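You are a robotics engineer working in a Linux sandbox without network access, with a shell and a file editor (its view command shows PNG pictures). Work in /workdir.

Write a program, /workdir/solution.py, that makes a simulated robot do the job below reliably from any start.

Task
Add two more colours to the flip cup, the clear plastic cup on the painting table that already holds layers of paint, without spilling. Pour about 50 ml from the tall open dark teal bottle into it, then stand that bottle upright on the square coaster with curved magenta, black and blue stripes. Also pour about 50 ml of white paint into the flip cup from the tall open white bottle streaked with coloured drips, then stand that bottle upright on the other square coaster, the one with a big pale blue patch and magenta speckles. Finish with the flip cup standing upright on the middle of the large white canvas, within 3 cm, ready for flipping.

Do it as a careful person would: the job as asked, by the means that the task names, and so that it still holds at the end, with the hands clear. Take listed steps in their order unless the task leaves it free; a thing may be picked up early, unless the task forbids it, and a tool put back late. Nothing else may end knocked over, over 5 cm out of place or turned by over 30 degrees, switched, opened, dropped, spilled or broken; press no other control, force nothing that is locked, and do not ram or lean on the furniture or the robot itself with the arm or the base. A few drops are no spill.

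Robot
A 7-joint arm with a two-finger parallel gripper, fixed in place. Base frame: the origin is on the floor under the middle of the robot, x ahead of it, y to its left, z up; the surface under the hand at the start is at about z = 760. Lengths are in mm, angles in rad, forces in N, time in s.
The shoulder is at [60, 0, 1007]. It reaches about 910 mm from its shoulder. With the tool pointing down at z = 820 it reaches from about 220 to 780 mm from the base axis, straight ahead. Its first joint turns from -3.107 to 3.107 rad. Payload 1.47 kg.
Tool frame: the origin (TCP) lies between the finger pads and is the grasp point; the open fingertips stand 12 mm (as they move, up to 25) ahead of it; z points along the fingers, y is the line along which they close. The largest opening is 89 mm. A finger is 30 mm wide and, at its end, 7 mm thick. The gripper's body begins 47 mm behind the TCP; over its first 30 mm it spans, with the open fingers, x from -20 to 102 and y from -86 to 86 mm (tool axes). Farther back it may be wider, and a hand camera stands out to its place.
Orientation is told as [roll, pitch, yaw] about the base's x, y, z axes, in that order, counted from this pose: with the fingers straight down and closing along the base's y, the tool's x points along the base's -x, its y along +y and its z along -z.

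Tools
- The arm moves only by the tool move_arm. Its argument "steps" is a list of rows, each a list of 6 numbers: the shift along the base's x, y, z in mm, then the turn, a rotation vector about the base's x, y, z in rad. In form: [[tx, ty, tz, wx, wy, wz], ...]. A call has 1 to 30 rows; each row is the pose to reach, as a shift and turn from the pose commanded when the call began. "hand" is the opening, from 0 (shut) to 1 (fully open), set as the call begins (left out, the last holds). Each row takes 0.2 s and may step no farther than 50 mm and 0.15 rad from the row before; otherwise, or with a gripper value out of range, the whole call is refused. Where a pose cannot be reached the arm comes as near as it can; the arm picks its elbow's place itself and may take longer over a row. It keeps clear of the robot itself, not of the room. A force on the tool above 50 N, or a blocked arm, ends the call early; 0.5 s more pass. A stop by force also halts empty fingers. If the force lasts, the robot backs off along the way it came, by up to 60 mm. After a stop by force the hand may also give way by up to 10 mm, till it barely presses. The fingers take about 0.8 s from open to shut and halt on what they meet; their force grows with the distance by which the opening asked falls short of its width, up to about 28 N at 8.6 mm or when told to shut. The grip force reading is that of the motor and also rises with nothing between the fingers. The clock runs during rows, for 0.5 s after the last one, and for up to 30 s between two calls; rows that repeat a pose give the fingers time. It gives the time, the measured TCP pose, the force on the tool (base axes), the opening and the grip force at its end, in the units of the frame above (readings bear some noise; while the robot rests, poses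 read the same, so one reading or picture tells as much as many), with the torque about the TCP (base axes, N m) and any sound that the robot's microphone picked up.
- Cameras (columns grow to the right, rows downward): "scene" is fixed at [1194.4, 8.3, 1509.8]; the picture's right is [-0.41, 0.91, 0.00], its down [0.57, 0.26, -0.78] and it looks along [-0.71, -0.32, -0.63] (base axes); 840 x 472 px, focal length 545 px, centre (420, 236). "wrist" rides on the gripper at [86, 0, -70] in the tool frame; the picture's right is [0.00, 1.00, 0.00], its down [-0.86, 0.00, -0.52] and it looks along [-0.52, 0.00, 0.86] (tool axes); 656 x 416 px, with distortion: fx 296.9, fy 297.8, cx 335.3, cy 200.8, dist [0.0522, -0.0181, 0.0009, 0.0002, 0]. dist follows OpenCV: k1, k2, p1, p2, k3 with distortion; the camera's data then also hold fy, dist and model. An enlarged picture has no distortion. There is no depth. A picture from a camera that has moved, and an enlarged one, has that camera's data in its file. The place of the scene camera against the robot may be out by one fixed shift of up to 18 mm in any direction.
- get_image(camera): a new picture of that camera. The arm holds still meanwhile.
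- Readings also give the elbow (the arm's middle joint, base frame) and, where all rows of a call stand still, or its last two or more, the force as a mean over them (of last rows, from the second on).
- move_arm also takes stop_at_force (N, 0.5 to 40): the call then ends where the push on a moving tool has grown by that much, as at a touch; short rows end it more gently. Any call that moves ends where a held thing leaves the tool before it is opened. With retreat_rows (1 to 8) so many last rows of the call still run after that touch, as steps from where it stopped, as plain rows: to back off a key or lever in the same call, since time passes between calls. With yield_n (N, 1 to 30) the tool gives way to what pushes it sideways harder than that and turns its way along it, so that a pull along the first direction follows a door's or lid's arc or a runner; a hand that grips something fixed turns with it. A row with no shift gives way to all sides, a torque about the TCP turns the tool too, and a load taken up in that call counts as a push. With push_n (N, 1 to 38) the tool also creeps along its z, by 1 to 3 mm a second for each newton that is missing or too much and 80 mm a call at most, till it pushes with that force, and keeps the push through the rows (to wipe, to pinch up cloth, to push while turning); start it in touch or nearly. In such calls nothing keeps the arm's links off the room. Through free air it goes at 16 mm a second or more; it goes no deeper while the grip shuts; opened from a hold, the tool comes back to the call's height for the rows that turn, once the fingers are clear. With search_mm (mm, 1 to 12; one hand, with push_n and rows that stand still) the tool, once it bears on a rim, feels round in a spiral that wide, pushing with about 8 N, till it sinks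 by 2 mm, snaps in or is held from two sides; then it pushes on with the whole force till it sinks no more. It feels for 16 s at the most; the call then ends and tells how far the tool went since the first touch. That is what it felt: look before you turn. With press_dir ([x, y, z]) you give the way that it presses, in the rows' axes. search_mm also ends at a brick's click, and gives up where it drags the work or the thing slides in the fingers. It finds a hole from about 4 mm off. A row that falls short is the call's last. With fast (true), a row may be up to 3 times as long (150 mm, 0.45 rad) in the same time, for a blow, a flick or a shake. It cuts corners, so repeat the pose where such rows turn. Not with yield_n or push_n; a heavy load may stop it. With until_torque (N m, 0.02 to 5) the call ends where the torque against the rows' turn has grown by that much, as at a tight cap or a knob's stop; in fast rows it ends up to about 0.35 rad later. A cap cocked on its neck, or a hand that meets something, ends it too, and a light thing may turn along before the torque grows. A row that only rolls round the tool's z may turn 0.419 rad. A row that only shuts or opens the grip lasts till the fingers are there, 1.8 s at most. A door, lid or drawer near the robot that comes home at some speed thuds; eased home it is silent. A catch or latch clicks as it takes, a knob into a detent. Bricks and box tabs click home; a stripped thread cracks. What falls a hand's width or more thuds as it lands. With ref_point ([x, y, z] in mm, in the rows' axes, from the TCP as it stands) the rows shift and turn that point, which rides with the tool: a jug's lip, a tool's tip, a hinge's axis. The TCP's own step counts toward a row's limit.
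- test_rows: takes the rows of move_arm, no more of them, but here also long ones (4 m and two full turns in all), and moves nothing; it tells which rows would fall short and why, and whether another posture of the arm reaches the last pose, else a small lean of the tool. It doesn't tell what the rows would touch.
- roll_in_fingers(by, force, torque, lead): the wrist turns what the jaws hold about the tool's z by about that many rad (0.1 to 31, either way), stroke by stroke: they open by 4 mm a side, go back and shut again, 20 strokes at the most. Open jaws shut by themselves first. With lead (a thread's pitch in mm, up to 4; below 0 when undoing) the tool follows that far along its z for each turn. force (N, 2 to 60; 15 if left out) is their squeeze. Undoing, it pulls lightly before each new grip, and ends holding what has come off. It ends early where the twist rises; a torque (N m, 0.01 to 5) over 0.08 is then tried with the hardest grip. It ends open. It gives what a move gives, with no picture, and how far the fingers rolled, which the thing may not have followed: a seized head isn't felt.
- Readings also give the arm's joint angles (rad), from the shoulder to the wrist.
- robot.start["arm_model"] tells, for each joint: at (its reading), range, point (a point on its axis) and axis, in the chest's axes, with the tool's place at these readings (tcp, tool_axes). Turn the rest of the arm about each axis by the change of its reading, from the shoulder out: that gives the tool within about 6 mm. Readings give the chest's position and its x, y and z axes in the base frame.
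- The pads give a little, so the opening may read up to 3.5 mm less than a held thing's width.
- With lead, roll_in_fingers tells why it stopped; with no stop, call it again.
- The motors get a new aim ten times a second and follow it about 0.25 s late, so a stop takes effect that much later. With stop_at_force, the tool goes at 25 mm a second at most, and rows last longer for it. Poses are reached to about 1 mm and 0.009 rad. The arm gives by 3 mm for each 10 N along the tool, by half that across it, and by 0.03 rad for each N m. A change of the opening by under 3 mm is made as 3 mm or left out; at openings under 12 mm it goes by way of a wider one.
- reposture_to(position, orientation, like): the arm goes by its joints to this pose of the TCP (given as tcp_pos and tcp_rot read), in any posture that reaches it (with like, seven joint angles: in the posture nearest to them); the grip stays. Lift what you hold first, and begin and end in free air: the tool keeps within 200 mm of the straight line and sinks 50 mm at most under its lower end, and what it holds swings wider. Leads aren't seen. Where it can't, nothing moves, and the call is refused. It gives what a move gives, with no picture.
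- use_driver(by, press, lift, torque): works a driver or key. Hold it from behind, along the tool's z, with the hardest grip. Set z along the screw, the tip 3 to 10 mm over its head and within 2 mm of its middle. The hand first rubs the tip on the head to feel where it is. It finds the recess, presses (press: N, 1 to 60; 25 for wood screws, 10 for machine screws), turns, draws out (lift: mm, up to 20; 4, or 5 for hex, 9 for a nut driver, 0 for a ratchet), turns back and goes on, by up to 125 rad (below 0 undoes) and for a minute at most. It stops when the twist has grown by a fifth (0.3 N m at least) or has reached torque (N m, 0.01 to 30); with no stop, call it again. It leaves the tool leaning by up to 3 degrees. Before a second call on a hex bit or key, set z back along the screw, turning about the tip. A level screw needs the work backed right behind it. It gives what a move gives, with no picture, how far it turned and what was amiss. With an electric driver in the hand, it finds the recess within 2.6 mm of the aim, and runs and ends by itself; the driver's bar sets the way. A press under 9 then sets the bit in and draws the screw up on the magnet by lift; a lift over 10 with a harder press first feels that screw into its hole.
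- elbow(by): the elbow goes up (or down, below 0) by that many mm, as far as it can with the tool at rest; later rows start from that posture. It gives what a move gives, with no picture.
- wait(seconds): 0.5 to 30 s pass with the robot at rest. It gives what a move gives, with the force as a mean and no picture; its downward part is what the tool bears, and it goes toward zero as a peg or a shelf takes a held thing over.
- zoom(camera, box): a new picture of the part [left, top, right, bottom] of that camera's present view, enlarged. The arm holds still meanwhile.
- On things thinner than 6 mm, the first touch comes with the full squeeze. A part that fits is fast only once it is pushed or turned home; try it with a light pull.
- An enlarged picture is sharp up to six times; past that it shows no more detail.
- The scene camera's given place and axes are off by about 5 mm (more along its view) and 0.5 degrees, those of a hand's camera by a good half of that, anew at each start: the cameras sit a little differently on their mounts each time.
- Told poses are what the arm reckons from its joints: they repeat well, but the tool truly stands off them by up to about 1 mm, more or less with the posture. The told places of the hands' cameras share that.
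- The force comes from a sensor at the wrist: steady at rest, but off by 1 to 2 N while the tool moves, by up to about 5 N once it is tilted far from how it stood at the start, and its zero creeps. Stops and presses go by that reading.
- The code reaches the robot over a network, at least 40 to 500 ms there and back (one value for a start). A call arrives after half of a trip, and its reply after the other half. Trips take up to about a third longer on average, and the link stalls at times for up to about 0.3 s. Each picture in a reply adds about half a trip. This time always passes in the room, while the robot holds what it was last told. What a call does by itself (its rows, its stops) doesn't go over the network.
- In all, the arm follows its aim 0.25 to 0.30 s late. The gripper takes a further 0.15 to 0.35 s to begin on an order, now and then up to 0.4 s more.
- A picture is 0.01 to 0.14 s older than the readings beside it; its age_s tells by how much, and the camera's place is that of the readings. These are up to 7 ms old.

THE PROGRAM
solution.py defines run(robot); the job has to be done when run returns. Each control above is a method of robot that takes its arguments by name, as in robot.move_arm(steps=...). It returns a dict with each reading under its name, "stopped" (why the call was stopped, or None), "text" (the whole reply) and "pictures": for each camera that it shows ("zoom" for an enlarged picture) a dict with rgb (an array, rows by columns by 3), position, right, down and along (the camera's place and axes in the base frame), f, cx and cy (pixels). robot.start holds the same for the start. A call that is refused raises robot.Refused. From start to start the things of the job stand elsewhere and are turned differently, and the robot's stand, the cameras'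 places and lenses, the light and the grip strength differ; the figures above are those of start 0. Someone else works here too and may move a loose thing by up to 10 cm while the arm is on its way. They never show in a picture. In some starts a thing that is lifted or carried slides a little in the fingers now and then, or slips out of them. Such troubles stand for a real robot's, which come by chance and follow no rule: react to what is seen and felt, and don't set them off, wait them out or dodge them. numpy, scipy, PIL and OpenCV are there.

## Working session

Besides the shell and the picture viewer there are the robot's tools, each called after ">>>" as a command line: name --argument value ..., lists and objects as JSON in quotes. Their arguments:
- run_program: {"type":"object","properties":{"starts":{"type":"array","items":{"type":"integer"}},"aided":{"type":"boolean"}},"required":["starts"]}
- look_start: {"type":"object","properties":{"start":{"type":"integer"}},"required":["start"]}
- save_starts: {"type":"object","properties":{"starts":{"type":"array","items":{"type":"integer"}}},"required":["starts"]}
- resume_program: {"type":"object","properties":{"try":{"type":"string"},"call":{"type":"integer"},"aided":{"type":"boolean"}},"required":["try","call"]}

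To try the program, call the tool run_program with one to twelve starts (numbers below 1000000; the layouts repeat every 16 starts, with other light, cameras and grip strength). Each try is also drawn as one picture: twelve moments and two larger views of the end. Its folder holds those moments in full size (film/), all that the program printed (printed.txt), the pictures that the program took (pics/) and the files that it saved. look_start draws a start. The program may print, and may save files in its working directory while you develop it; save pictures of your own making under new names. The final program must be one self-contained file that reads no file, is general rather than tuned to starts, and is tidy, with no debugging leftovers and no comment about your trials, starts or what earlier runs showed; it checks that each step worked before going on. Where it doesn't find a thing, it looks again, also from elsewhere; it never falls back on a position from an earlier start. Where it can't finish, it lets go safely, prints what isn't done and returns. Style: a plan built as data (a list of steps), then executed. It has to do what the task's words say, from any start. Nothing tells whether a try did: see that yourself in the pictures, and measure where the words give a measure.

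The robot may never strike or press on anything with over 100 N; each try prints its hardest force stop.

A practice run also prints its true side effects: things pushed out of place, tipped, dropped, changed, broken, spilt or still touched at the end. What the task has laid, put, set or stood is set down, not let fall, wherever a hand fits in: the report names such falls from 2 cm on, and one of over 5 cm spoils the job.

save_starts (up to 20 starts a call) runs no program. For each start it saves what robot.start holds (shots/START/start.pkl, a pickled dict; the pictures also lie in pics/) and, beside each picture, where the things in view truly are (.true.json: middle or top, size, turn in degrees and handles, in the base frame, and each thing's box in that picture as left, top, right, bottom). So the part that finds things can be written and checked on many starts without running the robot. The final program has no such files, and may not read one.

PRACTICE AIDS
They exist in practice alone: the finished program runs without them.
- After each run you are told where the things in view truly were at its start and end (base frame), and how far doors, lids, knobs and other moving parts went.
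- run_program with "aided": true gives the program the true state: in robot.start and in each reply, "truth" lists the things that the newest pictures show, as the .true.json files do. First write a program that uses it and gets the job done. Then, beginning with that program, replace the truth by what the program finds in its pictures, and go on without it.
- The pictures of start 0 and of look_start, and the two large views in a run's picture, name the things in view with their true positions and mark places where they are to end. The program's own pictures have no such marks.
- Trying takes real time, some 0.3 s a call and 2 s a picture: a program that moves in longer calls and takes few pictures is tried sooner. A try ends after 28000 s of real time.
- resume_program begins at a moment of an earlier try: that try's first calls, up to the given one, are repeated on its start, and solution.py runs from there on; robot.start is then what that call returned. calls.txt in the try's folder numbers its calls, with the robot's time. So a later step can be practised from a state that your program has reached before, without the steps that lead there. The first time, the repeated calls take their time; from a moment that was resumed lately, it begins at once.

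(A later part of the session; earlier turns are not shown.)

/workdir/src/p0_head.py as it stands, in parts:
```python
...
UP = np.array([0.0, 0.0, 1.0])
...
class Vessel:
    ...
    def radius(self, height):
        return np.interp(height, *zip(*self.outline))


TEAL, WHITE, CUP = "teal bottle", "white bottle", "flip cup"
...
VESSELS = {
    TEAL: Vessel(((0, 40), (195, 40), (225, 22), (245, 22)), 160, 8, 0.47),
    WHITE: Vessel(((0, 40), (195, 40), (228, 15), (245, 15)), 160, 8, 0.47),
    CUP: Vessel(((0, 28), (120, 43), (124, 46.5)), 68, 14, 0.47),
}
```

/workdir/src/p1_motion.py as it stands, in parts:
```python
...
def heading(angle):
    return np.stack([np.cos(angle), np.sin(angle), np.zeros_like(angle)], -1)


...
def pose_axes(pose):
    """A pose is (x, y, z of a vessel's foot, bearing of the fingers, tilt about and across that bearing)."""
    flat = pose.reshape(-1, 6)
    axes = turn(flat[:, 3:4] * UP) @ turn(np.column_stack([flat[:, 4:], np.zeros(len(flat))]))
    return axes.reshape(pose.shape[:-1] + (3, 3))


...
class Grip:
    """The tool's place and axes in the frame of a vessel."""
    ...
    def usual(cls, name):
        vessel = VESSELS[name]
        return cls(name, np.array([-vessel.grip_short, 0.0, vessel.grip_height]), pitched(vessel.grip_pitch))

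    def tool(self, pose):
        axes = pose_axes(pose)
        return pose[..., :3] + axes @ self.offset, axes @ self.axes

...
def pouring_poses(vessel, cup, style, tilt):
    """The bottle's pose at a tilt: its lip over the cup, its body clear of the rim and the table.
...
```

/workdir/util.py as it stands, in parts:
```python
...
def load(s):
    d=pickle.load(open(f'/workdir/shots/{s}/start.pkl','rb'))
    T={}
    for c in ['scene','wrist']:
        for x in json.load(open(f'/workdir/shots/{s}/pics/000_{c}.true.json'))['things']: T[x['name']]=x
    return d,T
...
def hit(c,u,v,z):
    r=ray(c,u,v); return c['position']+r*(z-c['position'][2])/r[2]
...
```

```bash
cd /workdir; cat src/p3_drive.py src/aid.py src/exp2.py; cat util.py mont.py lev.py study.py
```

```text
# ---------------------------------------------------------------- moving the robot

class Driver:
    """Sends motions to the robot and keeps its newest readings."""

    def __init__(self, robot):
        self.robot, self.reading = robot, robot.start
        self.aim = self.tool()

    def tool(self):
        return np.array(self.reading["tcp_pos"]), Rotation.from_euler("xyz", self.reading["tcp_rot"]).as_matrix() @ TOOL_DOWN

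    @property
    def q(self):
        return np.array(self.reading["joint angles"])

    @property
    def width(self):
        return self.reading["gripper_width"]

    def send(self, positions, axes, **options):
        """One call through the given tool poses; tells why it stopped, if it did."""
        rows = np.column_stack([positions - self.aim[0], turn_vector(axes @ self.aim[1].T)])
        self.reading = self.robot.move_arm(steps=rows.tolist(), **options)
        astray = np.linalg.norm(self.tool()[0] - positions[-1]) > 6
        stopped = self.reading["stopped"] or ("fell short" if astray else None)
        self.aim = self.tool() if stopped else (positions[-1], axes[-1])
        return stopped

    def glide(self, positions, axes, step=28.0, swing=0.08, **options):
        """Moves smoothly from the present aim through a chain of tool poses."""
        positions = np.vstack([self.aim[0], positions])
        turns = Rotation.from_matrix(np.concatenate([self.aim[1][None], axes]))
        spans = np.maximum(np.linalg.norm(np.diff(positions, axis=0), axis=1) / step,
                           (turns[1:] * turns[:-1].inv()).magnitude() / swing)
        marks = np.append(0, np.cumsum(spans + 1e-6))
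        calls = int(marks[-1] / 26) + 1
        for part in range(calls):
            rows = int(marks[-1] / calls) + 4
            pace = np.minimum(1, np.minimum(np.arange(1, rows + 1), np.arange(rows, 0, -1)) / 3)
            at = np.minimum(marks[-1], (part + np.cumsum(pace) / pace.sum()) * marks[-1] / calls)
            path = np.column_stack([np.interp(at, marks, column) for column in positions.T])
            stopped = self.send(path, Slerp(marks, turns)(at).as_matrix(), **options)
            if stopped:
                return stopped
        return None

    def hand(self, opening, rows=7):
        return self.send(np.tile(self.aim[0], (rows, 1)), np.tile(self.aim[1], (rows, 1, 1)), hand=opening)

    def reposture(self, position, axes, like):
        angles = Rotation.from_matrix(axes @ TOOL_DOWN).as_euler("xyz")
        self.reading = self.robot.reposture_to(position=position.tolist(), orientation=angles.tolist(), like=like.tolist())
        self.aim = self.tool() if self.reading["stopped"] else (position, axes)

    def weigh(self, seconds):
        """The mean downward force on the tool."""
        self.reading = self.robot.wait(seconds=seconds)
        return -self.reading["mean force"][2]

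def truth_layout(T):
    c=T['large canvas face']; a=np.radians(c['yaw']-90); R=np.array([[np.cos(a),np.sin(a)],[-np.sin(a),np.cos(a)]])
    corner=np.array([-600.,-1000]); g=np.stack(np.meshgrid(np.arange(190),np.arange(220),indexing='ij'),-1)*10+corner
    u=(g-c['top'][:2])@R.T; H=np.zeros(u.shape[:2])
    def cyl(x,y,r,h): m=np.hypot(u[...,0]-x,u[...,1]-y)<=r+3; H[m]=np.maximum(H[m],h)
    def box(x,y,a,b,h): m=(abs(u[...,0]-x)<=a)&(abs(u[...,1]-y)<=b); H[m]=np.maximum(H[m],h)
    for y in (600,685): cyl(-192,y,29,145); cyl(-192,y,16,175)
    cyl(-183,800,45,150); box(-10,705,110,85,20); cyl(271,205,30,195); cyl(271,205,15,250); cyl(450,700,45,124); cyl(450,800,30,260); cyl(-45,865,42,95)
    cyl(-104,420,26,20); cyl(-75,339,20,35); box(0,0,178,228,80); box(195,950,130,130,75); cyl(-140,1000,80,290)
    for x in (-158,160):
        for y in (-215,220): cyl(x,y,43,62)
    P=lambda n,z: np.array([*T[n]['centre'][:2],z],float)
    return Layout(Clutter(corner,H),{TEAL:P('teal paint bottle',760),WHITE:P('white paint bottle',760),CUP:P('flip cup',760),STRIPED:P('magenta and black coaster',767),SPECKLED:P('pale blue and magenta coaster',767),CANVAS:np.array(c['top'],float)})

def zoom_at(robot,p,w):
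    c=robot.start['pictures']['scene']; d=p-c['position']; u=c['cx']+c['f']*(d@c['right'])/(d@c['along']); v=c['cy']+c['f']*(d@c['down'])/(d@c['along'])
    u=np.clip(u,w,840-w); v=np.clip(v,w*.56,472-w*.56)
    return robot.zoom(camera='scene',box=[u-w,v-w*.56,u+w,v+w*.56])
def show(n,r):
    print(n,r['clock'],r['stopped'],r['tcp_pos'],'F',r.get('mean force',r['wrist_force']),'M',r['moment'],'w',r['gripper_width'],r['grasp_force'])
def tr(r,n):
    for t in r.get('truth',[]):
        if t['name']==n: return {k:v for k,v in t.items() if k in('centre','tilt','yaw') or k not in('name','size','box','foot_top_z')}
def run(robot):
    np.set_printoptions(precision=2,suppress=True,linewidth=200)
    T={t['name']:t for t in robot.start['truth']}; L=truth_layout(T); arm=Arm(robot.start); pl=Planner(arm); D=Driver(robot)
    sc=np.array(T['kitchen scale']['centre'][:2]+[778.]); L.clutter=Clutter(L.clutter.corner[:2],np.where(L.clutter.heights==20,0,L.clutter.heights))
    def take(g,c):
        D.reposture(*g.tool(c['pick'][0]),c['posture']); D.glide(*g.tool(c['pick'][1:2])); robot.get_image(camera='wrist')
        print(D.glide(*g.tool(c['pick'][2:3]),step=8,stop_at_force=6)); w0=D.weigh(3)
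        D.hand(0); D.weigh(1); show('grip',D.reading); robot.get_image(camera='wrist')
        D.glide(*g.tool(raised(c['pick'][2:3],20)),step=8); w1=D.weigh(3); print('WEIGHT',w1-w0); zoom_at(robot,D.aim[0],120)
    def put(g,c):
        print(D.glide(*g.tool(legs(list(c['to stand']),(2,10,10,2)))))
        print(D.glide(*g.tool(raised(c['leave'][:1],-6)),step=3,stop_at_force=2)); D.hand(1); print(D.glide(*g.tool(c['leave'][1:])))
    g=Grip.usual(CUP); o=pl.stand(pl.pick(CUP,L).best(40),sc,g,L).best(1); c={k:v[0] for k,v in o.chosen.items()}
    take(g,c); put(g,c); L=L.moved(CUP,sc); print(tr(zoom_at(robot,sc+40*UP,110),'flip cup'))
    for name,stand,tn in [(TEAL,STRIPED,'teal paint bottle'),(WHITE,SPECKLED,'white paint bottle')]:
        g=Grip.usual(name); o=pl.pour(pl.pick(name,L).best(40),g,L); o.cost+=30*(np.cos(o.chosen['pour'][:,0]-bearing(sc-robot.start['pictures']['scene']['position']))>-0.3)
        o=pl.stand(o.best(40),L.places[stand],g,L).best(1); c={k:v[0] for k,v in o.chosen.items()}; print(c['pour'],o.cost)
        take(g,c)
        print(D.glide(*g.tool(legs(list(c['to cup']),(2,10,10,2)))))
        P=lambda t: pouring_poses(VESSELS[name],L.places[CUP],c['pour'],np.atleast_1d(t))
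        def tilt():
            return np.arccos((D.tool()[1]@g.axes.T)[2,2])
        def log(s,sec):
            w=D.weigh(sec); a=zoom_at(robot,sc+40*UP,110); b=robot.get_image(camera='wrist'); print(s,D.reading['clock'],f't {t:.3f} {tilt():.3f} F {ref-w:.2f}'); return ref-w
        t=1.46 if name==TEAL else 1.52
        D.glide(*g.tool(P(np.linspace(0,t,30)))); ref=D.weigh(4); 
        prev=0
        while t<1.8:
            t+=0.01; D.send(*g.tool(P(t))); d=log('step',1)
            if d>0.2 and prev>0.1: break
            prev=d
        for i in range(6): log('hold',1.5)
        t-=0.1; D.send(*g.tool(P(t))); log('back',1); log('back',3)
        t+=0.11; D.send(*g.tool(P(t)))
        for i in range(4): log('again',1)
        t-=0.1; D.send(*g.tool(P(t))); log('back',2)
        D.glide(*g.tool(P(np.linspace(t,0,30)))); zoom_at(robot,sc+40*UP,110); zoom_at(robot,sc+70*UP,60)
        put(g,c); L=L.moved(name,L.places[stand])
import json,pickle,numpy as np,cv2
from PIL import Image
def load(s):
    d=pickle.load(open(f'/workdir/shots/{s}/start.pkl','rb'))
    T={}
    for c in ['scene','wrist']:
        for x in json.load(open(f'/workdir/shots/{s}/pics/000_{c}.true.json'))['things']: T[x['name']]=x
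    return d,T
def loadpic(p):
    j=json.load(open(p.replace('.png','.json')))
    j={k:(np.array(v) if isinstance(v,list) else v) for k,v in j.items()}
    j['rgb']=np.array(Image.open(p).convert('RGB'))
    return j
def ray(c,u,v):
    return c['along']+c['right']*(u-c['cx'])/c['f']+c['down']*(v-c['cy'])/c.get('fy',c['f'])
def hit(c,u,v,z):
    r=ray(c,u,v); return c['position']+r*(z-c['position'][2])/r[2]
def proj(c,P):
    d=np.asarray(P,float)-c['position']; z=d@c['along']; x=d@c['right']/z; y=d@c['down']/z
    if 'dist' in c:
        k1,k2,p1,p2,k3=c['dist']; r2=x*x+y*y; k=1+k1*r2+k2*r2*r2+k3*r2**3
        x,y=x*k+2*p1*x*y+p2*(r2+2*x*x),y*k+p1*(r2+2*y*y)+2*p2*x*y
    return np.stack([c['cx']+c['f']*x,c['cy']+c.get('fy',c['f'])*y],-1)
import sys,glob
from PIL import Image, ImageDraw
d=sys.argv[1]; cols=int(sys.argv[2]); w=int(sys.argv[3]); fs=[glob.glob(f'{d}/pics/{int(k):03d}_*.png')[-1] for k in sys.argv[4:]]
h=int(w*0.6); im=Image.new('RGB',(cols*w,h*((len(fs)+cols-1)//cols)))
for i,f in enumerate(fs):
    x=Image.open(f).convert('RGB'); x.thumbnail((w,h),Image.LANCZOS); ImageDraw.Draw(x).text((3,3),f.split('/')[-1],fill=(255,255,0)); im.paste(x,((i%cols)*w,(i//cols)*h))
im.save('/workdir/pics/a.png')
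from util import *
from scipy import ndimage, optimize
def samp(im,uv): return ndimage.map_coordinates(im,[uv[...,1]-.5,uv[...,0]-.5],order=1,mode='nearest')
a=np.linspace(0,2*np.pi,180,endpoint=False); E=np.stack([np.cos(a),np.sin(a),0*a],1)
ims=[]
for f in ['runs/002_start0/pics/001_zoom.png','runs/006_start0/pics/106_zoom.png','runs/006_start0/pics/216_zoom.png']:
    c=loadpic(f); g=c['rgb'].astype(float); teal=ndimage.gaussian_filter((g[...,1]+g[...,2])/2-g[...,0],1); gr=ndimage.gaussian_filter(g.mean(2),1)
    ctr=np.array([523.3,-271.8,882.5])
    def rim(p):
        C=np.array([p[0],p[1],882.5]); v=[samp(gr,proj(c,C+E*(p[2]+d))) for d in (-2,0,2)]
        return -np.clip(np.minimum(v[1]-v[0],v[1]-v[2]),-5,25).mean()
    p=min(([523.3+x,-271.8+y,r] for x in np.arange(-3,3,.5) for y in np.arange(-3,3,.5) for r in (44,44.5,45,45.5,46)),key=rim); p=optimize.minimize(rim,p,method='Nelder-Mead').x
    C=np.array([p[0],p[1],760]); v=C-c['position']; v[2]=0; v/=np.linalg.norm(v); far=(E@v>-0.1)
    best=max((np.clip(samp(teal,proj(c,C+[0,0,h]+E[far]*(r-.7)))-samp(teal,proj(c,C+[0,0,h]+E[far]*(r+.7))),-10,15).mean(),h,r) for h in np.arange(55,118,.25) for r in np.arange(32,44,.25))
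    print(p,best); im=c['rgb'].copy()
    for u in np.vstack([proj(c,C+[0,0,best[1]]+E[::4]*best[2]),proj(c,C+[0,0,122.5]+E[::4]*p[2])]): cv2.circle(im,tuple((u-.5).round().astype(int)),1,(255,255,0),-1)
    ims.append(im[:,220:620])
Image.fromarray(np.hstack(ims)).save('pics/a.png')
import sys,time
exec(open('src/p0_head.py').read()+open('src/p1_motion.py').read())
from util import load
def truth_layout(T):
    c=T['large canvas face']; a=np.radians(c['yaw']-90); R=np.array([[np.cos(a),np.sin(a)],[-np.sin(a),np.cos(a)]])
    corner=np.array([-600.,-1000]); g=np.stack(np.meshgrid(np.arange(190),np.arange(220),indexing='ij'),-1)*10+corner
    u=(g-c['top'][:2])@R.T; H=np.zeros(u.shape[:2])
    def cyl(x,y,r,h): m=np.hypot(u[...,0]-x,u[...,1]-y)<=r+3; H[m]=np.maximum(H[m],h)
    def box(x,y,a,b,h): m=(abs(u[...,0]-x)<=a)&(abs(u[...,1]-y)<=b); H[m]=np.maximum(H[m],h)
    for y in (600,685): cyl(-192,y,29,145); cyl(-192,y,16,175)
    cyl(-183,800,45,150); box(-10,705,110,85,20); cyl(271,205,30,195); cyl(271,205,15,250); cyl(450,700,45,124); cyl(450,800,30,260); cyl(-45,865,42,95)
    cyl(-104,420,26,20); cyl(-75,339,20,35); box(0,0,178,228,80); box(195,950,130,130,75); cyl(-140,1000,80,290)
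    for x in (-158,160):
        for y in (-215,220): cyl(x,y,43,62)
    P=lambda n,z: np.array([*T[n]['centre'][:2],z],float)
    return Layout(Clutter(corner,H),{TEAL:P('teal paint bottle',760),WHITE:P('white paint bottle',760),CUP:P('flip cup',760),STRIPED:P('magenta and black coaster',767),SPECKLED:P('pale blue and magenta coaster',767),CANVAS:np.array(c['top'],float)})
if __name__=='__main__':
  np.set_printoptions(precision=2,suppress=True,linewidth=200)
  for s in map(int,sys.argv[1:]):
    d,T=load(s); L=truth_layout(T); pl=Planner(Arm(d)); t0=time.time(); out=f'{s}: '
    for name,stand in [(TEAL,STRIPED),(WHITE,SPECKLED),(CUP,CANVAS)]:
        g=Grip.usual(name); o=pl.pick(name,L); n=[np.isfinite(o.cost).sum()]; o=o.best(40); cs=[o.cost[:1]]
        if len(o) and name!=CUP: o=pl.pour(o,g,L); n.append(np.isfinite(o.cost).sum()); o=o.best(40); cs.append(o.cost[:1])
        if len(o): o=pl.stand(o,L.places[stand],g,L); n.append(np.isfinite(o.cost).sum()); o=o.best(40); cs.append(o.cost[:1])
        out+=(str(o.chosen["pour"][0,1:]) if len(o) and name!=CUP else "")+f"| {name[:4]} {list(map(int,n))} {np.concatenate(cs).round(0)} "
        L=L.moved(name,L.places[stand])
    print(out,round(time.time()-t0),flush=True)
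```

View /workdir/start0/pics/000_scene.png

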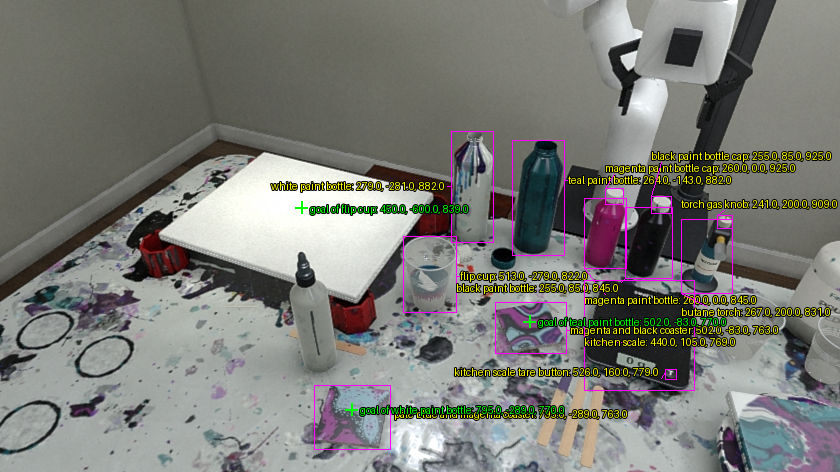

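```bash
cd /workdir; ls runs/007_start0 runs/007_start0/film; cat runs/007_start0/printed.txt | cut -c1-200; ls runs/007_start0/pics | grep png | tr '\n' ' '; python3 -c "
from util import *
d,T=load(0)
for k,v in T.items(): print(k,{a:b for a,b in v.items() if a not in('name','box')})
"
```

```text
runs/007_start0:
calls.txt
film
film.png
pics
printed.txt
solution.py

runs/007_start0/film:
00_0s.png
01_23s.png
02_56s.png
03_75s.png
04_95s.png
05_114s.png
06_146s.png
07_175s.png
08_208s.png
09_246s.png
10_305s.png
11_343s.png
None
grip 24.4 None [512.1, -264.4, 829.8] F [-1.07, 1.69, 3.92] M [-0.1, 0.04, 0.01] w 61.9 22.2
WEIGHT 2.32
None
stopped in row 12: the force on the tool changed by as much as was asked; the commanded pose now lies on the row's line, as far along as the tool got
None
{'centre': [438.0, 100.0, 840.0], 'yaw': -146.0, 'tilt': 0}
[  2.19  -1.06 275.   110.  ] [44.57]
None
grip 69.3 None [271.7, -145.5, 920.4] F [-0.15, -0.48, 0.17] M [-0.05, -0.1, 0.03] w 78.7 28.0
WEIGHT 4.47
None
step 91.3 t 1.470 1.467 F -0.08
step 93.8 t 1.480 1.478 F 0.10
step 96.3 t 1.490 1.486 F 0.04
step 98.8 t 1.500 1.501 F -0.03
step 101.3 t 1.510 1.508 F -0.10
step 103.8 t 1.520 1.517 F -0.07
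step 106.3 t 1.530 1.532 F -0.04
step 108.8 t 1.540 1.539 F -0.07
step 111.3 t 1.550 1.547 F -0.08
step 113.8 t 1.560 1.560 F -0.17
step 116.3 t 1.570 1.569 F -0.18
step 118.8 t 1.580 1.578 F -0.09
step 121.3 t 1.590 1.586 F -0.10
step 123.8 t 1.600 1.599 F 0.02
step 126.3 t 1.610 1.613 F -0.13
step 128.8 t 1.620 1.621 F -0.21
step 131.3 t 1.630 1.631 F -0.13
step 133.9 t 1.640 1.638 F 0.04
step 136.4 t 1.650 1.649 F 0.16
step 138.9 t 1.660 1.659 F 0.23
hold 141.1 t 1.660 1.659 F 0.27
hold 143.3 t 1.660 1.659 F 0.38
hold 145.6 t 1.660 1.659 F 0.46
hold 147.8 t 1.660 1.659 F 0.48
hold 150.0 t 1.660 1.659 F 0.57
hold 152.2 t 1.660 1.659 F 0.62
back 154.8 t 1.560 1.560 F 0.59
back 158.5 t 1.560 1.560 F 0.61
again 161.0 t 1.670 1.676 F 0.80
again 162.7 t 1.670 1.676 F 0.83
again 164.4 t 1.670 1.676 F 0.92
again 166.2 t 1.670 1.676 F 0.93
back 169.7 t 1.570 1.570 F 0.91
None
stopped in row 8: the force on the tool changed by as much as was asked; the commanded pose now lies on the row's line, as far along as the tool got
None
[  2.38  -1.12 275.   110.  ] [47.59]
None
grip 208.1 None [272.1, -285.6, 919.9] F [-0.33, 0.53, 0.07] M [-0.01, 0.01, -0.03] w 79.5 28.2
WEIGHT 4.119999999999999
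None
step 233.5 t 1.530 1.531 F -1.04
step 236.0 t 1.540 1.536 F -1.37
step 238.5 t 1.550 1.551 F -1.05
step 241.1 t 1.560 1.556 F -1.35
step 243.5 t 1.570 1.570 F -1.35
step 246.2 t 1.580 1.578 F -1.26
step 248.7 t 1.590 1.590 F -1.41
step 251.2 t 1.600 1.603 F -1.49
step 253.7 t 1.610 1.607 F -1.41
step 256.2 t 1.620 1.619 F -1.43
step 258.7 t 1.630 1.635 F -1.31
step 261.2 t 1.640 1.640 F -1.12
step 263.7 t 1.650 1.649 F -1.03
step 266.2 t 1.660 1.663 F -0.93
step 268.7 t 1.670 1.672 F -0.86
step 271.4 t 1.680 1.680 F -0.50
step 273.9 t 1.690 1.690 F -0.38
step 276.4 t 1.700 1.699 F -0.35
step 278.9 t 1.710 1.709 F -0.16
step 281.4 t 1.720 1.719 F 0.02
step 283.9 t 1.730 1.730 F 0.06
step 286.4 t 1.740 1.740 F 0.31
step 288.9 t 1.750 1.751 F 0.45
hold 291.1 t 1.750 1.751 F 0.58
hold 293.3 t 1.750 1.751 F 0.65
hold 295.5 t 1.750 1.751 F 0.70
hold 297.8 t 1.750 1.751 F 0.77
hold 300.0 t 1.750 1.751 F 0.80
hold 302.2 t 1.750 1.751 F 0.87
back 304.7 t 1.650 1.651 F 0.82
back 308.5 t 1.650 1.651 F 0.81
again 311.0 t 1.760 1.759 F 0.88
again 312.7 t 1.760 1.759 F 0.87
again 314.4 t 1.760 1.759 F 0.92
again 316.2 t 1.760 1.759 F 0.95
back 319.7 t 1.660 1.660 F 0.95
None
stopped in row 12: the force on the tool changed by as much as was asked; the commanded pose now lies on the row's line, as far along as the tool got
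None
000_scene.png 000_wrist.png 004_wrist.png 011_wrist.png 015_zoom.png 022_zoom.png 026_wrist.png 033_wrist.png 037_zoom.png 045_zoom.png 046_wrist.png 049_zoom.png 050_wrist.png 054_zoom.png 055_wrist.png 058_zoom.png 059_wrist.png 063_zoom.png 064_wrist.png 067_zoom.png 068_wrist.png 071_zoom.png 072_wrist.png 076_zoom.png 077_wrist.png 080_zoom.png 081_wrist.png 085_zoom.png 086_wrist.png 089_zoom.png 090_wrist.png 093_zoom.png 094_wrist.png 098_zoom.png 099_wrist.png 102_zoom.png 103_wrist.png 106_zoom.png 107_wrist.png 111_zoom.png 112_wrist.png 115_zoom.png 116_wrist.png 119_zoom.png 120_wrist.png 124_zoom.png 125_wrist.png 128_zoom.png 129_wrist.png 131_zoom.png 132_wrist.png 134_zoom.png 135_wrist.png 138_zoom.png 139_wrist.png 141_zoom.png 142_wrist.png 144_zoom.png 145_wrist.png 147_zoom.png 148_wrist.png 152_zoom.png 153_wrist.png 155_zoom.png 156_wrist.png 159_zoom.png 160_wrist.png 162_zoom.png 163_wrist.png 166_zoom.png 167_wrist.png 169_zoom.png 170_wrist.png 173_zoom.png 174_wrist.png 177_zoom.png 178_zoom.png 187_wrist.png 193_wrist.png 196_zoom.png 205_zoom.png 206_wrist.png 209_zoom.png 210_wrist.png 213_zoom.png 214_wrist.png 217_zoom.png 218_wrist.png 221_zoom.png 222_wrist.png 226_zoom.png 227_wrist.png 230_zoom.png 231_wrist.png 234_zoom.png 235_wrist.png 238_zoom.png 239_wrist.png 242_zoom.png 243_wrist.png 246_zoom.png 247_wrist.png 251_zoom.png 252_wrist.png 255_zoom.png 256_wrist.png 259_zoom.png 260_wrist.png 263_zoom.png 264_wrist.png 267_zoom.png 268_wrist.png 272_zoom.png 273_wrist.png 276_zoom.png 277_wrist.png 280_zoom.png 281_wrist.png 284_zoom.png 285_wrist.png 288_zoom.png 289_wrist.png 292_zoom.png 293_wrist.png 297_zoom.png 298_wrist.png 300_zoom.png 301_wrist.png 303_zoom.png 304_wrist.png 306_zoom.png 307_wrist.png 309_zoom.png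 310_wrist.png 312_zoom.png 313_wrist.png 315_zoom.png 316_wrist.png 320_zoom.png 321_wrist.png 323_zoom.png 324_wrist.png 327_zoom.png 328_wrist.png 330_zoom.png 331_wrist.png 333_zoom.png 334_wrist.png 336_zoom.png 337_wrist.png 340_zoom.png 341_wrist.png 344_zoom.png 345_zoom.png teal paint bottle {'centre': [264.0, -143.0, 882.0], 'size': [80.0, 80.0, 245.0], 'yaw': 3.0, 'tilt': 0, 'foot_top_z': [760.0, 1005.0]}
flip cup {'centre': [513.0, -279.0, 822.0], 'size': [92.0, 89.0, 124.0], 'yaw': -119.0, 'tilt': 0, 'foot_top_z': [760.0, 884.0]}
magenta and black coaster {'centre': [502.0, -83.0, 763.0], 'size': [100.0, 100.0, 7.0], 'yaw': -144.0, 'tilt': 0, 'foot_top_z': [760.0, 767.0]}
white paint bottle {'centre': [279.0, -281.0, 882.0], 'size': [80.0, 80.0, 245.0], 'yaw': 90.0, 'tilt': 0, 'foot_top_z': [760.0, 1005.0]}
pale blue and magenta coaster {'centre': [795.0, -289.0, 763.0], 'size': [100.0, 100.0, 7.0], 'yaw': -163.0, 'tilt': 0, 'foot_top_z': [760.0, 767.0]}
large canvas face {'top': [450.0, -600.0, 839.0], 'size': [400.0, 300.0], 'yaw': 90.0}
magenta paint bottle cap {'centre': [260.0, 0.0, 925.0], 'size': [32.0, 31.0, 17.0], 'yaw': 90.0, 'tilt': 0, 'foot_top_z': [916.0, 933.0]}
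black paint bottle cap {'centre': [255.0, 85.0, 925.0], 'size': [32.0, 31.0, 17.0], 'yaw': 90.0, 'tilt': 0, 'foot_top_z': [916.0, 933.0]}
torch gas knob {'centre': [241.0, 200.0, 909.0], 'handles': [[241.0, 200.0, 910.0]], 'moves': 'turns', 'axis': [0.0, 0.0, 1.0], 'pivot': [241.0, 200.0, 902.0], 'now': 0.0, 'shut_open': [0.0, 120.0]}
magenta paint bottle {'centre': [260.0, 0.0, 845.0], 'size': [58.0, 58.0, 170.0], 'yaw': 90.0, 'tilt': 0, 'foot_top_z': [760.0, 930.0]}
black paint bottle {'centre': [255.0, 85.0, 845.0], 'size': [58.0, 58.0, 170.0], 'yaw': 90.0, 'tilt': 0, 'foot_top_z': [760.0, 930.0]}
kitchen scale {'centre': [440.0, 105.0, 769.0], 'size': [170.0, 220.0, 18.0], 'yaw': 90.0, 'tilt': 0, 'foot_top_z': [760.0, 778.0]}
kitchen scale tare button {'centre': [526.0, 160.0, 779.0], 'handles': [[526.0, 160.0, 781.0]], 'moves': 'slides', 'axis': [0.0, 0.0, -1.0], 'now': -0.0, 'shut_open': [0.0, 2.0]}
butane torch {'centre': [267.0, 200.0, 831.0], 'size': [68.0, 112.0, 142.0], 'yaw': 90.0, 'tilt': 0, 'foot_top_z': [760.0, 902.0]}
```

```bash
cd /workdir; python3 mont.py runs/007_start0 3 560 4 11 15 33 112 116 120 125 147 148 177 178
```

```text
(no output)
```

View /workdir/pics/a.png

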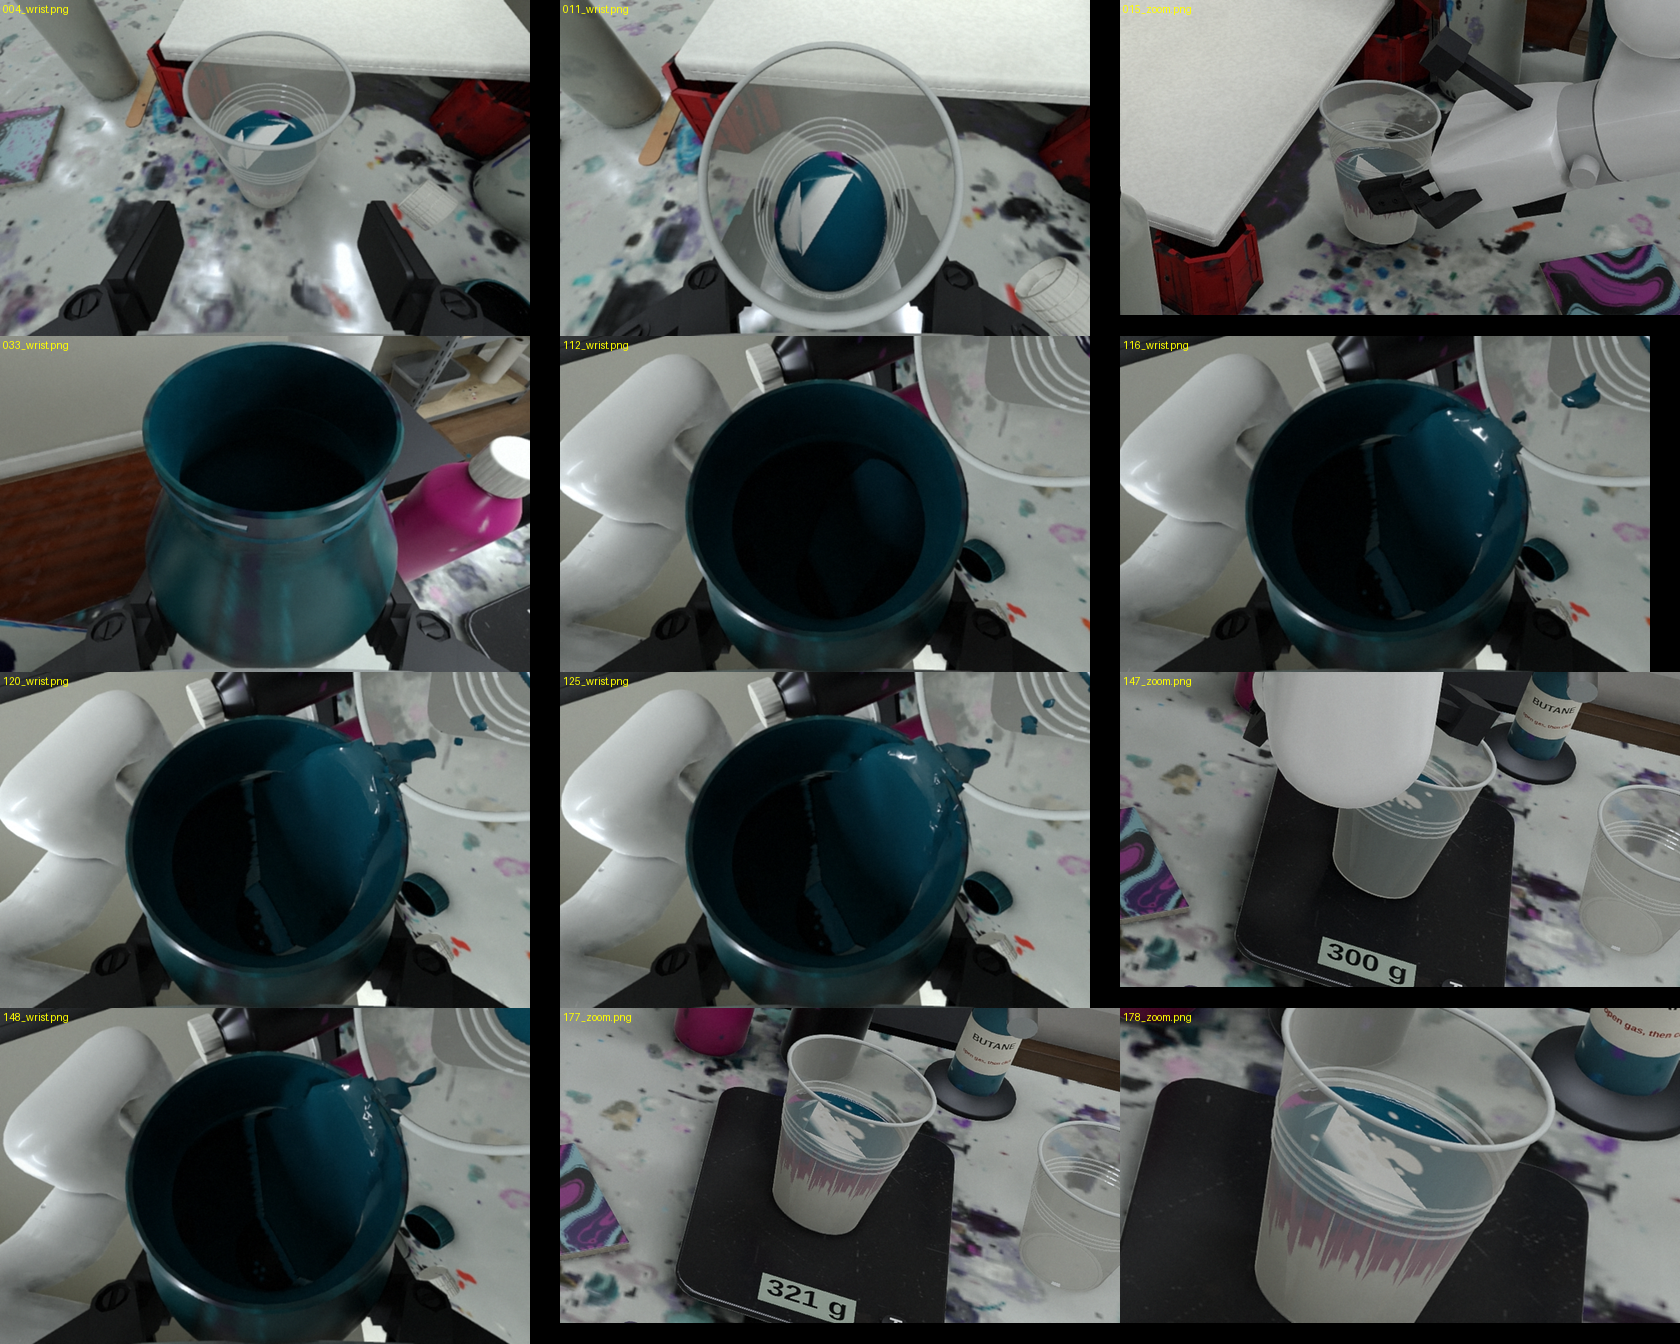

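```bash
cd /workdir; python3 mont.py runs/007_start0 3 560 46 187 193 205 206 210 252 256 260 298 344 345; python3 - <<'E'
from PIL import Image
Image.open('/workdir/pics/a.png').save('/workdir/pics/b.png')
E
ls runs/006_start0/pics | grep png | tr '\n' ' '
```

```text
000_scene.png 000_wrist.png 006_wrist.png 010_zoom.png 014_wrist.png 018_zoom.png 022_wrist.png 026_zoom.png 044_zoom.png 045_wrist.png 069_zoom.png 070_wrist.png 081_zoom.png 082_wrist.png 095_zoom.png 096_wrist.png 102_zoom.png 106_zoom.png 111_wrist.png 121_wrist.png 125_zoom.png 128_wrist.png 131_zoom.png 135_wrist.png 138_zoom.png 146_zoom.png 147_wrist.png 173_zoom.png 174_wrist.png 193_zoom.png 194_wrist.png 206_zoom.png 207_wrist.png 212_zoom.png 216_zoom.png 220_wrist.png 
```

View /workdir/pics/b.png

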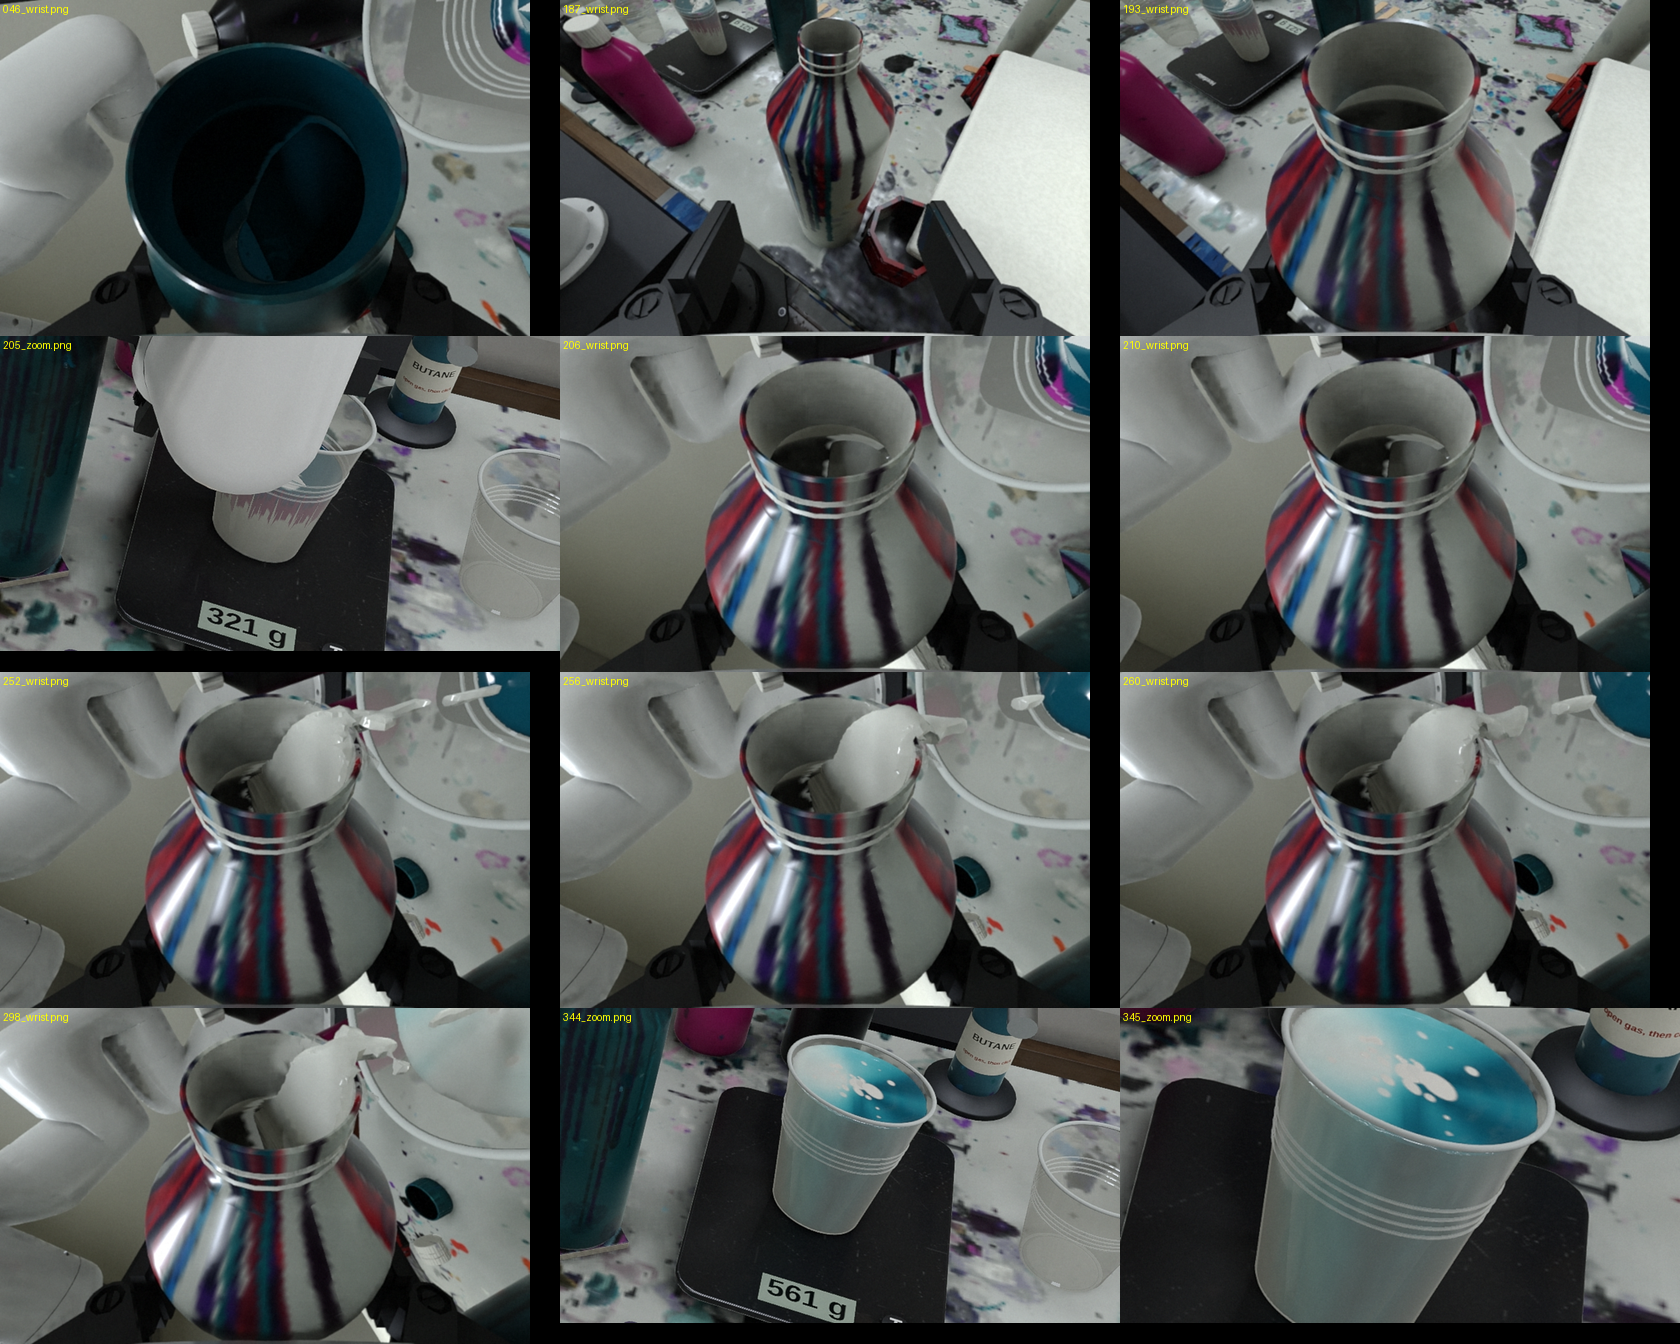

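```bash
cd /workdir; python3 - <<'E'
from util import *
np.set_printoptions(precision=0,suppress=True,linewidth=200)
for s in range(16):
    d,T=load(s); c=d['pictures']['scene']; p=hit(c,c['cx'],c['cy'],760); sh=np.array([60,0.])
    b0=np.arctan2(*(p[:2]-sh)[::-1]); o=f'{s:2d} b0 {np.degrees(b0):4.0f} r {np.linalg.norm(p[:2]-sh):4.0f} cam {c["position"]} tcp {np.array(d["tcp_pos"])} '
    for n in ['teal paint bottle','white paint bottle','flip cup','magenta and black coaster','pale blue and magenta coaster','large canvas face']:
        v=np.array(T[n].get('centre',T[n].get('top'))[:2])-sh; o+=f' | {np.degrees(np.arctan2(v[1],v[0])-b0):4.0f} {np.linalg.norm(v):4.0f}'
    print(o)
print(d['pictures']['wrist'].keys(), d['arm_model']['range'])
E
```

```text
 0 b0  -52 r  468 cam [1194.    8. 1510.] tcp [ 447.   35. 1192.]  |   17  249 |   -0  356 |   20  532 |   41  450 |   31  790 |   -5  716
 1 b0   58 r  558 cam [1110.  515. 1742.] tcp [ 148.  346. 1148.]  |   15  311 |   -8  426 |   12  664 |   24  582 |   23  814 |  -18  773
 2 b0   82 r  589 cam [ 863.   42. 1730.] tcp [  81.  455. 1116.]  |  -14  333 |  -26  396 |  -12  590 |    5  531 |    2  834 |  -39  736
 3 b0   51 r  479 cam [-106.  767. 1753.] tcp [ 288.  139. 1183.]  |   47  396 |   12  371 |   21  569 |   41  589 |   28  706 |   -5  700
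 4 b0   44 r  446 cam [ -31.  722. 1776.] tcp [ 319.  227. 1206.]  |   26  302 |    7  426 |   39  627 |   39  466 |   26  733 |   -3  773
 5 b0   54 r  453 cam [-244.  846. 1592.] tcp [ 255.  339. 1160.]  |   15  333 |    2  397 |   34  541 |   36  414 |   33  817 |  -11  736
 6 b0   54 r  444 cam [ -79.  891. 1689.] tcp [ 172.  348. 1128.]  |   29  299 |    2  397 |   20  552 |   36  488 |   34  694 |  -11  736
 7 b0   63 r  501 cam [1095.  781. 1485.] tcp [-121.  475. 1128.]  |   21  316 |   -7  397 |    4  579 |   25  500 |   21  671 |  -20  736
 8 b0  -60 r  490 cam [ 867.  287. 1642.] tcp [ 385.  -72. 1221.]  |   21  232 |    8  356 |   49  560 |   33  476 |   40  845 |    3  716
 9 b0   47 r  506 cam [  52. 1162. 1559.] tcp [-138.  430. 1172.]  |   30  298 |   11  359 |   27  655 |   42  444 |   40  681 |   -4  736
10 b0   50 r  627 cam [-476.  669. 1485.] tcp [-148.  355. 1141.]  |   45  407 |   12  371 |   25  548 |   41  530 |   40  851 |   -5  700
11 b0   65 r  541 cam [1071.  539. 1725.] tcp [ 104.  427. 1183.]  |    7  319 |   -9  397 |   15  687 |   21  512 |   21  848 |  -22  736
12 b0   41 r  436 cam [-277.  779. 1510.] tcp [ 313.  341. 1157.]  |   28  318 |   15  397 |   34  546 |   49  440 |   43  702 |    1  736
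13 b0   48 r  556 cam [-134. 1206. 1905.] tcp [ 396.  235. 1187.]  |   28  305 |    8  397 |   25  667 |   36  560 |   39  727 |   -5  736
14 b0   49 r  475 cam [ 510. 1286. 1576.] tcp [ 198.  390. 1159.]  |   31  295 |    7  396 |   22  682 |   36  599 |   34  817 |   -6  736
15 b0   44 r  477 cam [ -47. 1201. 1468.] tcp [ 335.  319. 1119.]  |   37  301 |   12  397 |   28  570 |   41  494 |   31  786 |   -1  736
dict_keys(['position', 'right', 'down', 'along', 'f', 'cx', 'cy', 'fy', 'dist', 'model', 'age_s', 'rgb']) [[-3.05433, 3.05433], [-2.02458, 2.05949], [-3.05433, 3.05433], [-0.05236, 3.15905], [-3.05433, 3.05433], [-1.65806, 3.10669], [-3.05433, 3.05433]]
```

```bash
cd /workdir; cat > vis.py <<'E'
exec(open('src/p0_head.py').read()+open('src/p1_motion.py').read())
np.set_printoptions(precision=2,suppress=True,linewidth=200)
cup=np.array([0,0,760.]); a=np.linspace(0,2*np.pi,72,endpoint=False)
CA=np.array([[0,1,0],[-0.857,0,-0.515],[-0.515,0,0.857]]).T
for name in (TEAL,WHITE):
  v=VESSELS[name]; g=Grip.usual(name)
  for first in (45,275):
   for way in (1.0,1.3,1.57,1.8):
    o=f'{name[:4]} {first} {way}: '
    for t in (0,.3,.6,.8,1.0,1.2,1.4,1.55):
        p=pouring_poses(v,cup,np.array([0,way,first,45.]),np.array([t]))[0]; P,R=g.tool(p); C=P+R@[86,0,-70]; A=R@CA
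        def vis(h,r):
            X=cup+heading(a)*r+h*UP; d=(X-C)@A; u=335+297*d[:,0]/d[:,2]; w=200+297*d[:,1]/d[:,2]; ok=(d[:,2]>0)&(u>0)&(u<656)&(w>0)&(w<416)
            S=C+(X-C)[:,None]*np.linspace(0,1,60)[:,None]; L=(S-p[:3])@pose_axes(p); ok&=~((np.hypot(L[...,0],L[...,1])<v.radius(L[...,2])+1)&(L[...,2]>0)&(L[...,2]<245)).any(1)
            f=(760+123-C[2])/(X[:,2]-C[2]); Y=C+(X-C)*f[:,None]; thr=np.hypot(Y[:,0],Y[:,1])<45
            return ok.mean(),(ok&thr).mean()
        o+=f' | {vis(122.5,45.4)[0]:.2f} {vis(62,35)[1]:.2f} {vis(86,38)[1]:.2f}'
    print(o)
E
python3 vis.py
```

```text
teal 45 1.0:  | 0.57 0.24 0.31 | 0.65 0.35 0.40 | 0.50 0.72 0.69 | 0.44 0.72 0.69 | 0.19 0.60 0.32 | 0.12 0.35 0.35 | 0.10 0.19 0.24 | 0.11 0.06 0.15
teal 45 1.3:  | 1.00 0.43 0.54 | 0.68 0.60 0.68 | 0.57 0.72 0.65 | 0.39 0.62 0.61 | 0.31 0.40 0.43 | 0.25 0.21 0.32 | 0.18 0.00 0.18 | 0.17 0.00 0.10
teal 45 1.57:  | 0.69 0.44 0.54 | 0.51 0.42 0.35 | 0.43 0.50 0.47 | 0.46 0.44 0.46 | 0.38 0.17 0.26 | 0.32 0.00 0.00 | 0.28 0.00 0.00 | 0.26 0.00 0.00
teal 45 1.8:  | 0.40 0.28 0.31 | 0.31 0.24 0.21 | 0.29 0.29 0.28 | 0.33 0.26 0.29 | 0.26 0.00 0.11 | 0.26 0.00 0.00 | 0.26 0.00 0.00 | 0.28 0.00 0.00
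teal 275 1.0:  | 0.00 0.00 0.00 | 0.00 0.00 0.00 | 0.50 0.51 0.50 | 0.44 0.72 0.69 | 0.19 0.60 0.32 | 0.12 0.35 0.35 | 0.10 0.19 0.24 | 0.11 0.06 0.15
teal 275 1.3:  | 0.00 0.00 0.00 | 0.29 0.00 0.12 | 0.75 1.00 1.00 | 0.39 0.62 0.61 | 0.31 0.40 0.43 | 0.25 0.21 0.32 | 0.18 0.00 0.18 | 0.17 0.00 0.10
teal 275 1.57:  | 0.00 0.00 0.00 | 0.47 0.42 0.43 | 0.64 1.00 0.86 | 0.46 0.44 0.46 | 0.38 0.17 0.26 | 0.32 0.00 0.00 | 0.28 0.00 0.00 | 0.26 0.00 0.00
teal 275 1.8:  | 0.00 0.00 0.00 | 0.26 0.33 0.32 | 0.43 0.49 0.46 | 0.33 0.26 0.29 | 0.26 0.00 0.11 | 0.26 0.00 0.00 | 0.26 0.00 0.00 | 0.28 0.00 0.00
whit 45 1.0:  | 0.79 0.36 0.47 | 1.00 0.60 0.68 | 0.83 1.00 1.00 | 0.49 1.00 1.00 | 0.36 0.69 0.57 | 0.31 0.36 0.36 | 0.22 0.19 0.24 | 0.22 0.07 0.17
whit 45 1.3:  | 1.00 0.44 0.54 | 0.72 0.62 0.69 | 0.60 0.79 0.69 | 0.60 0.67 0.64 | 0.46 0.43 0.46 | 0.33 0.21 0.32 | 0.28 0.00 0.18 | 0.25 0.00 0.11
whit 45 1.57:  | 0.75 0.47 0.56 | 0.53 0.58 0.43 | 0.47 0.54 0.51 | 0.47 0.49 0.50 | 0.40 0.21 0.29 | 0.32 0.00 0.00 | 0.28 0.00 0.00 | 0.26 0.00 0.00
whit 45 1.8:  | 0.44 0.31 0.33 | 0.33 0.28 0.25 | 0.31 0.31 0.32 | 0.35 0.31 0.32 | 0.29 0.00 0.17 | 0.25 0.00 0.00 | 0.26 0.00 0.00 | 0.28 0.00 0.00
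whit 275 1.0:  | 0.00 0.00 0.00 | 0.00 0.00 0.00 | 0.68 0.69 0.69 | 0.49 1.00 1.00 | 0.36 0.69 0.57 | 0.31 0.36 0.36 | 0.22 0.19 0.24 | 0.22 0.07 0.17
whit 275 1.3:  | 0.00 0.00 0.00 | 0.24 0.00 0.00 | 0.78 1.00 0.88 | 0.60 0.67 0.64 | 0.46 0.43 0.46 | 0.33 0.21 0.32 | 0.28 0.00 0.18 | 0.25 0.00 0.11
whit 275 1.57:  | 0.00 0.00 0.00 | 0.44 0.36 0.39 | 0.62 1.00 1.00 | 0.47 0.49 0.50 | 0.40 0.21 0.29 | 0.32 0.00 0.00 | 0.28 0.00 0.00 | 0.26 0.00 0.00
whit 275 1.8:  | 0.00 0.00 0.00 | 0.25 0.31 0.29 | 0.46 0.53 0.50 | 0.35 0.31 0.32 | 0.29 0.00 0.17 | 0.25 0.00 0.00 | 0.26 0.00 0.00 | 0.28 0.00 0.00
```

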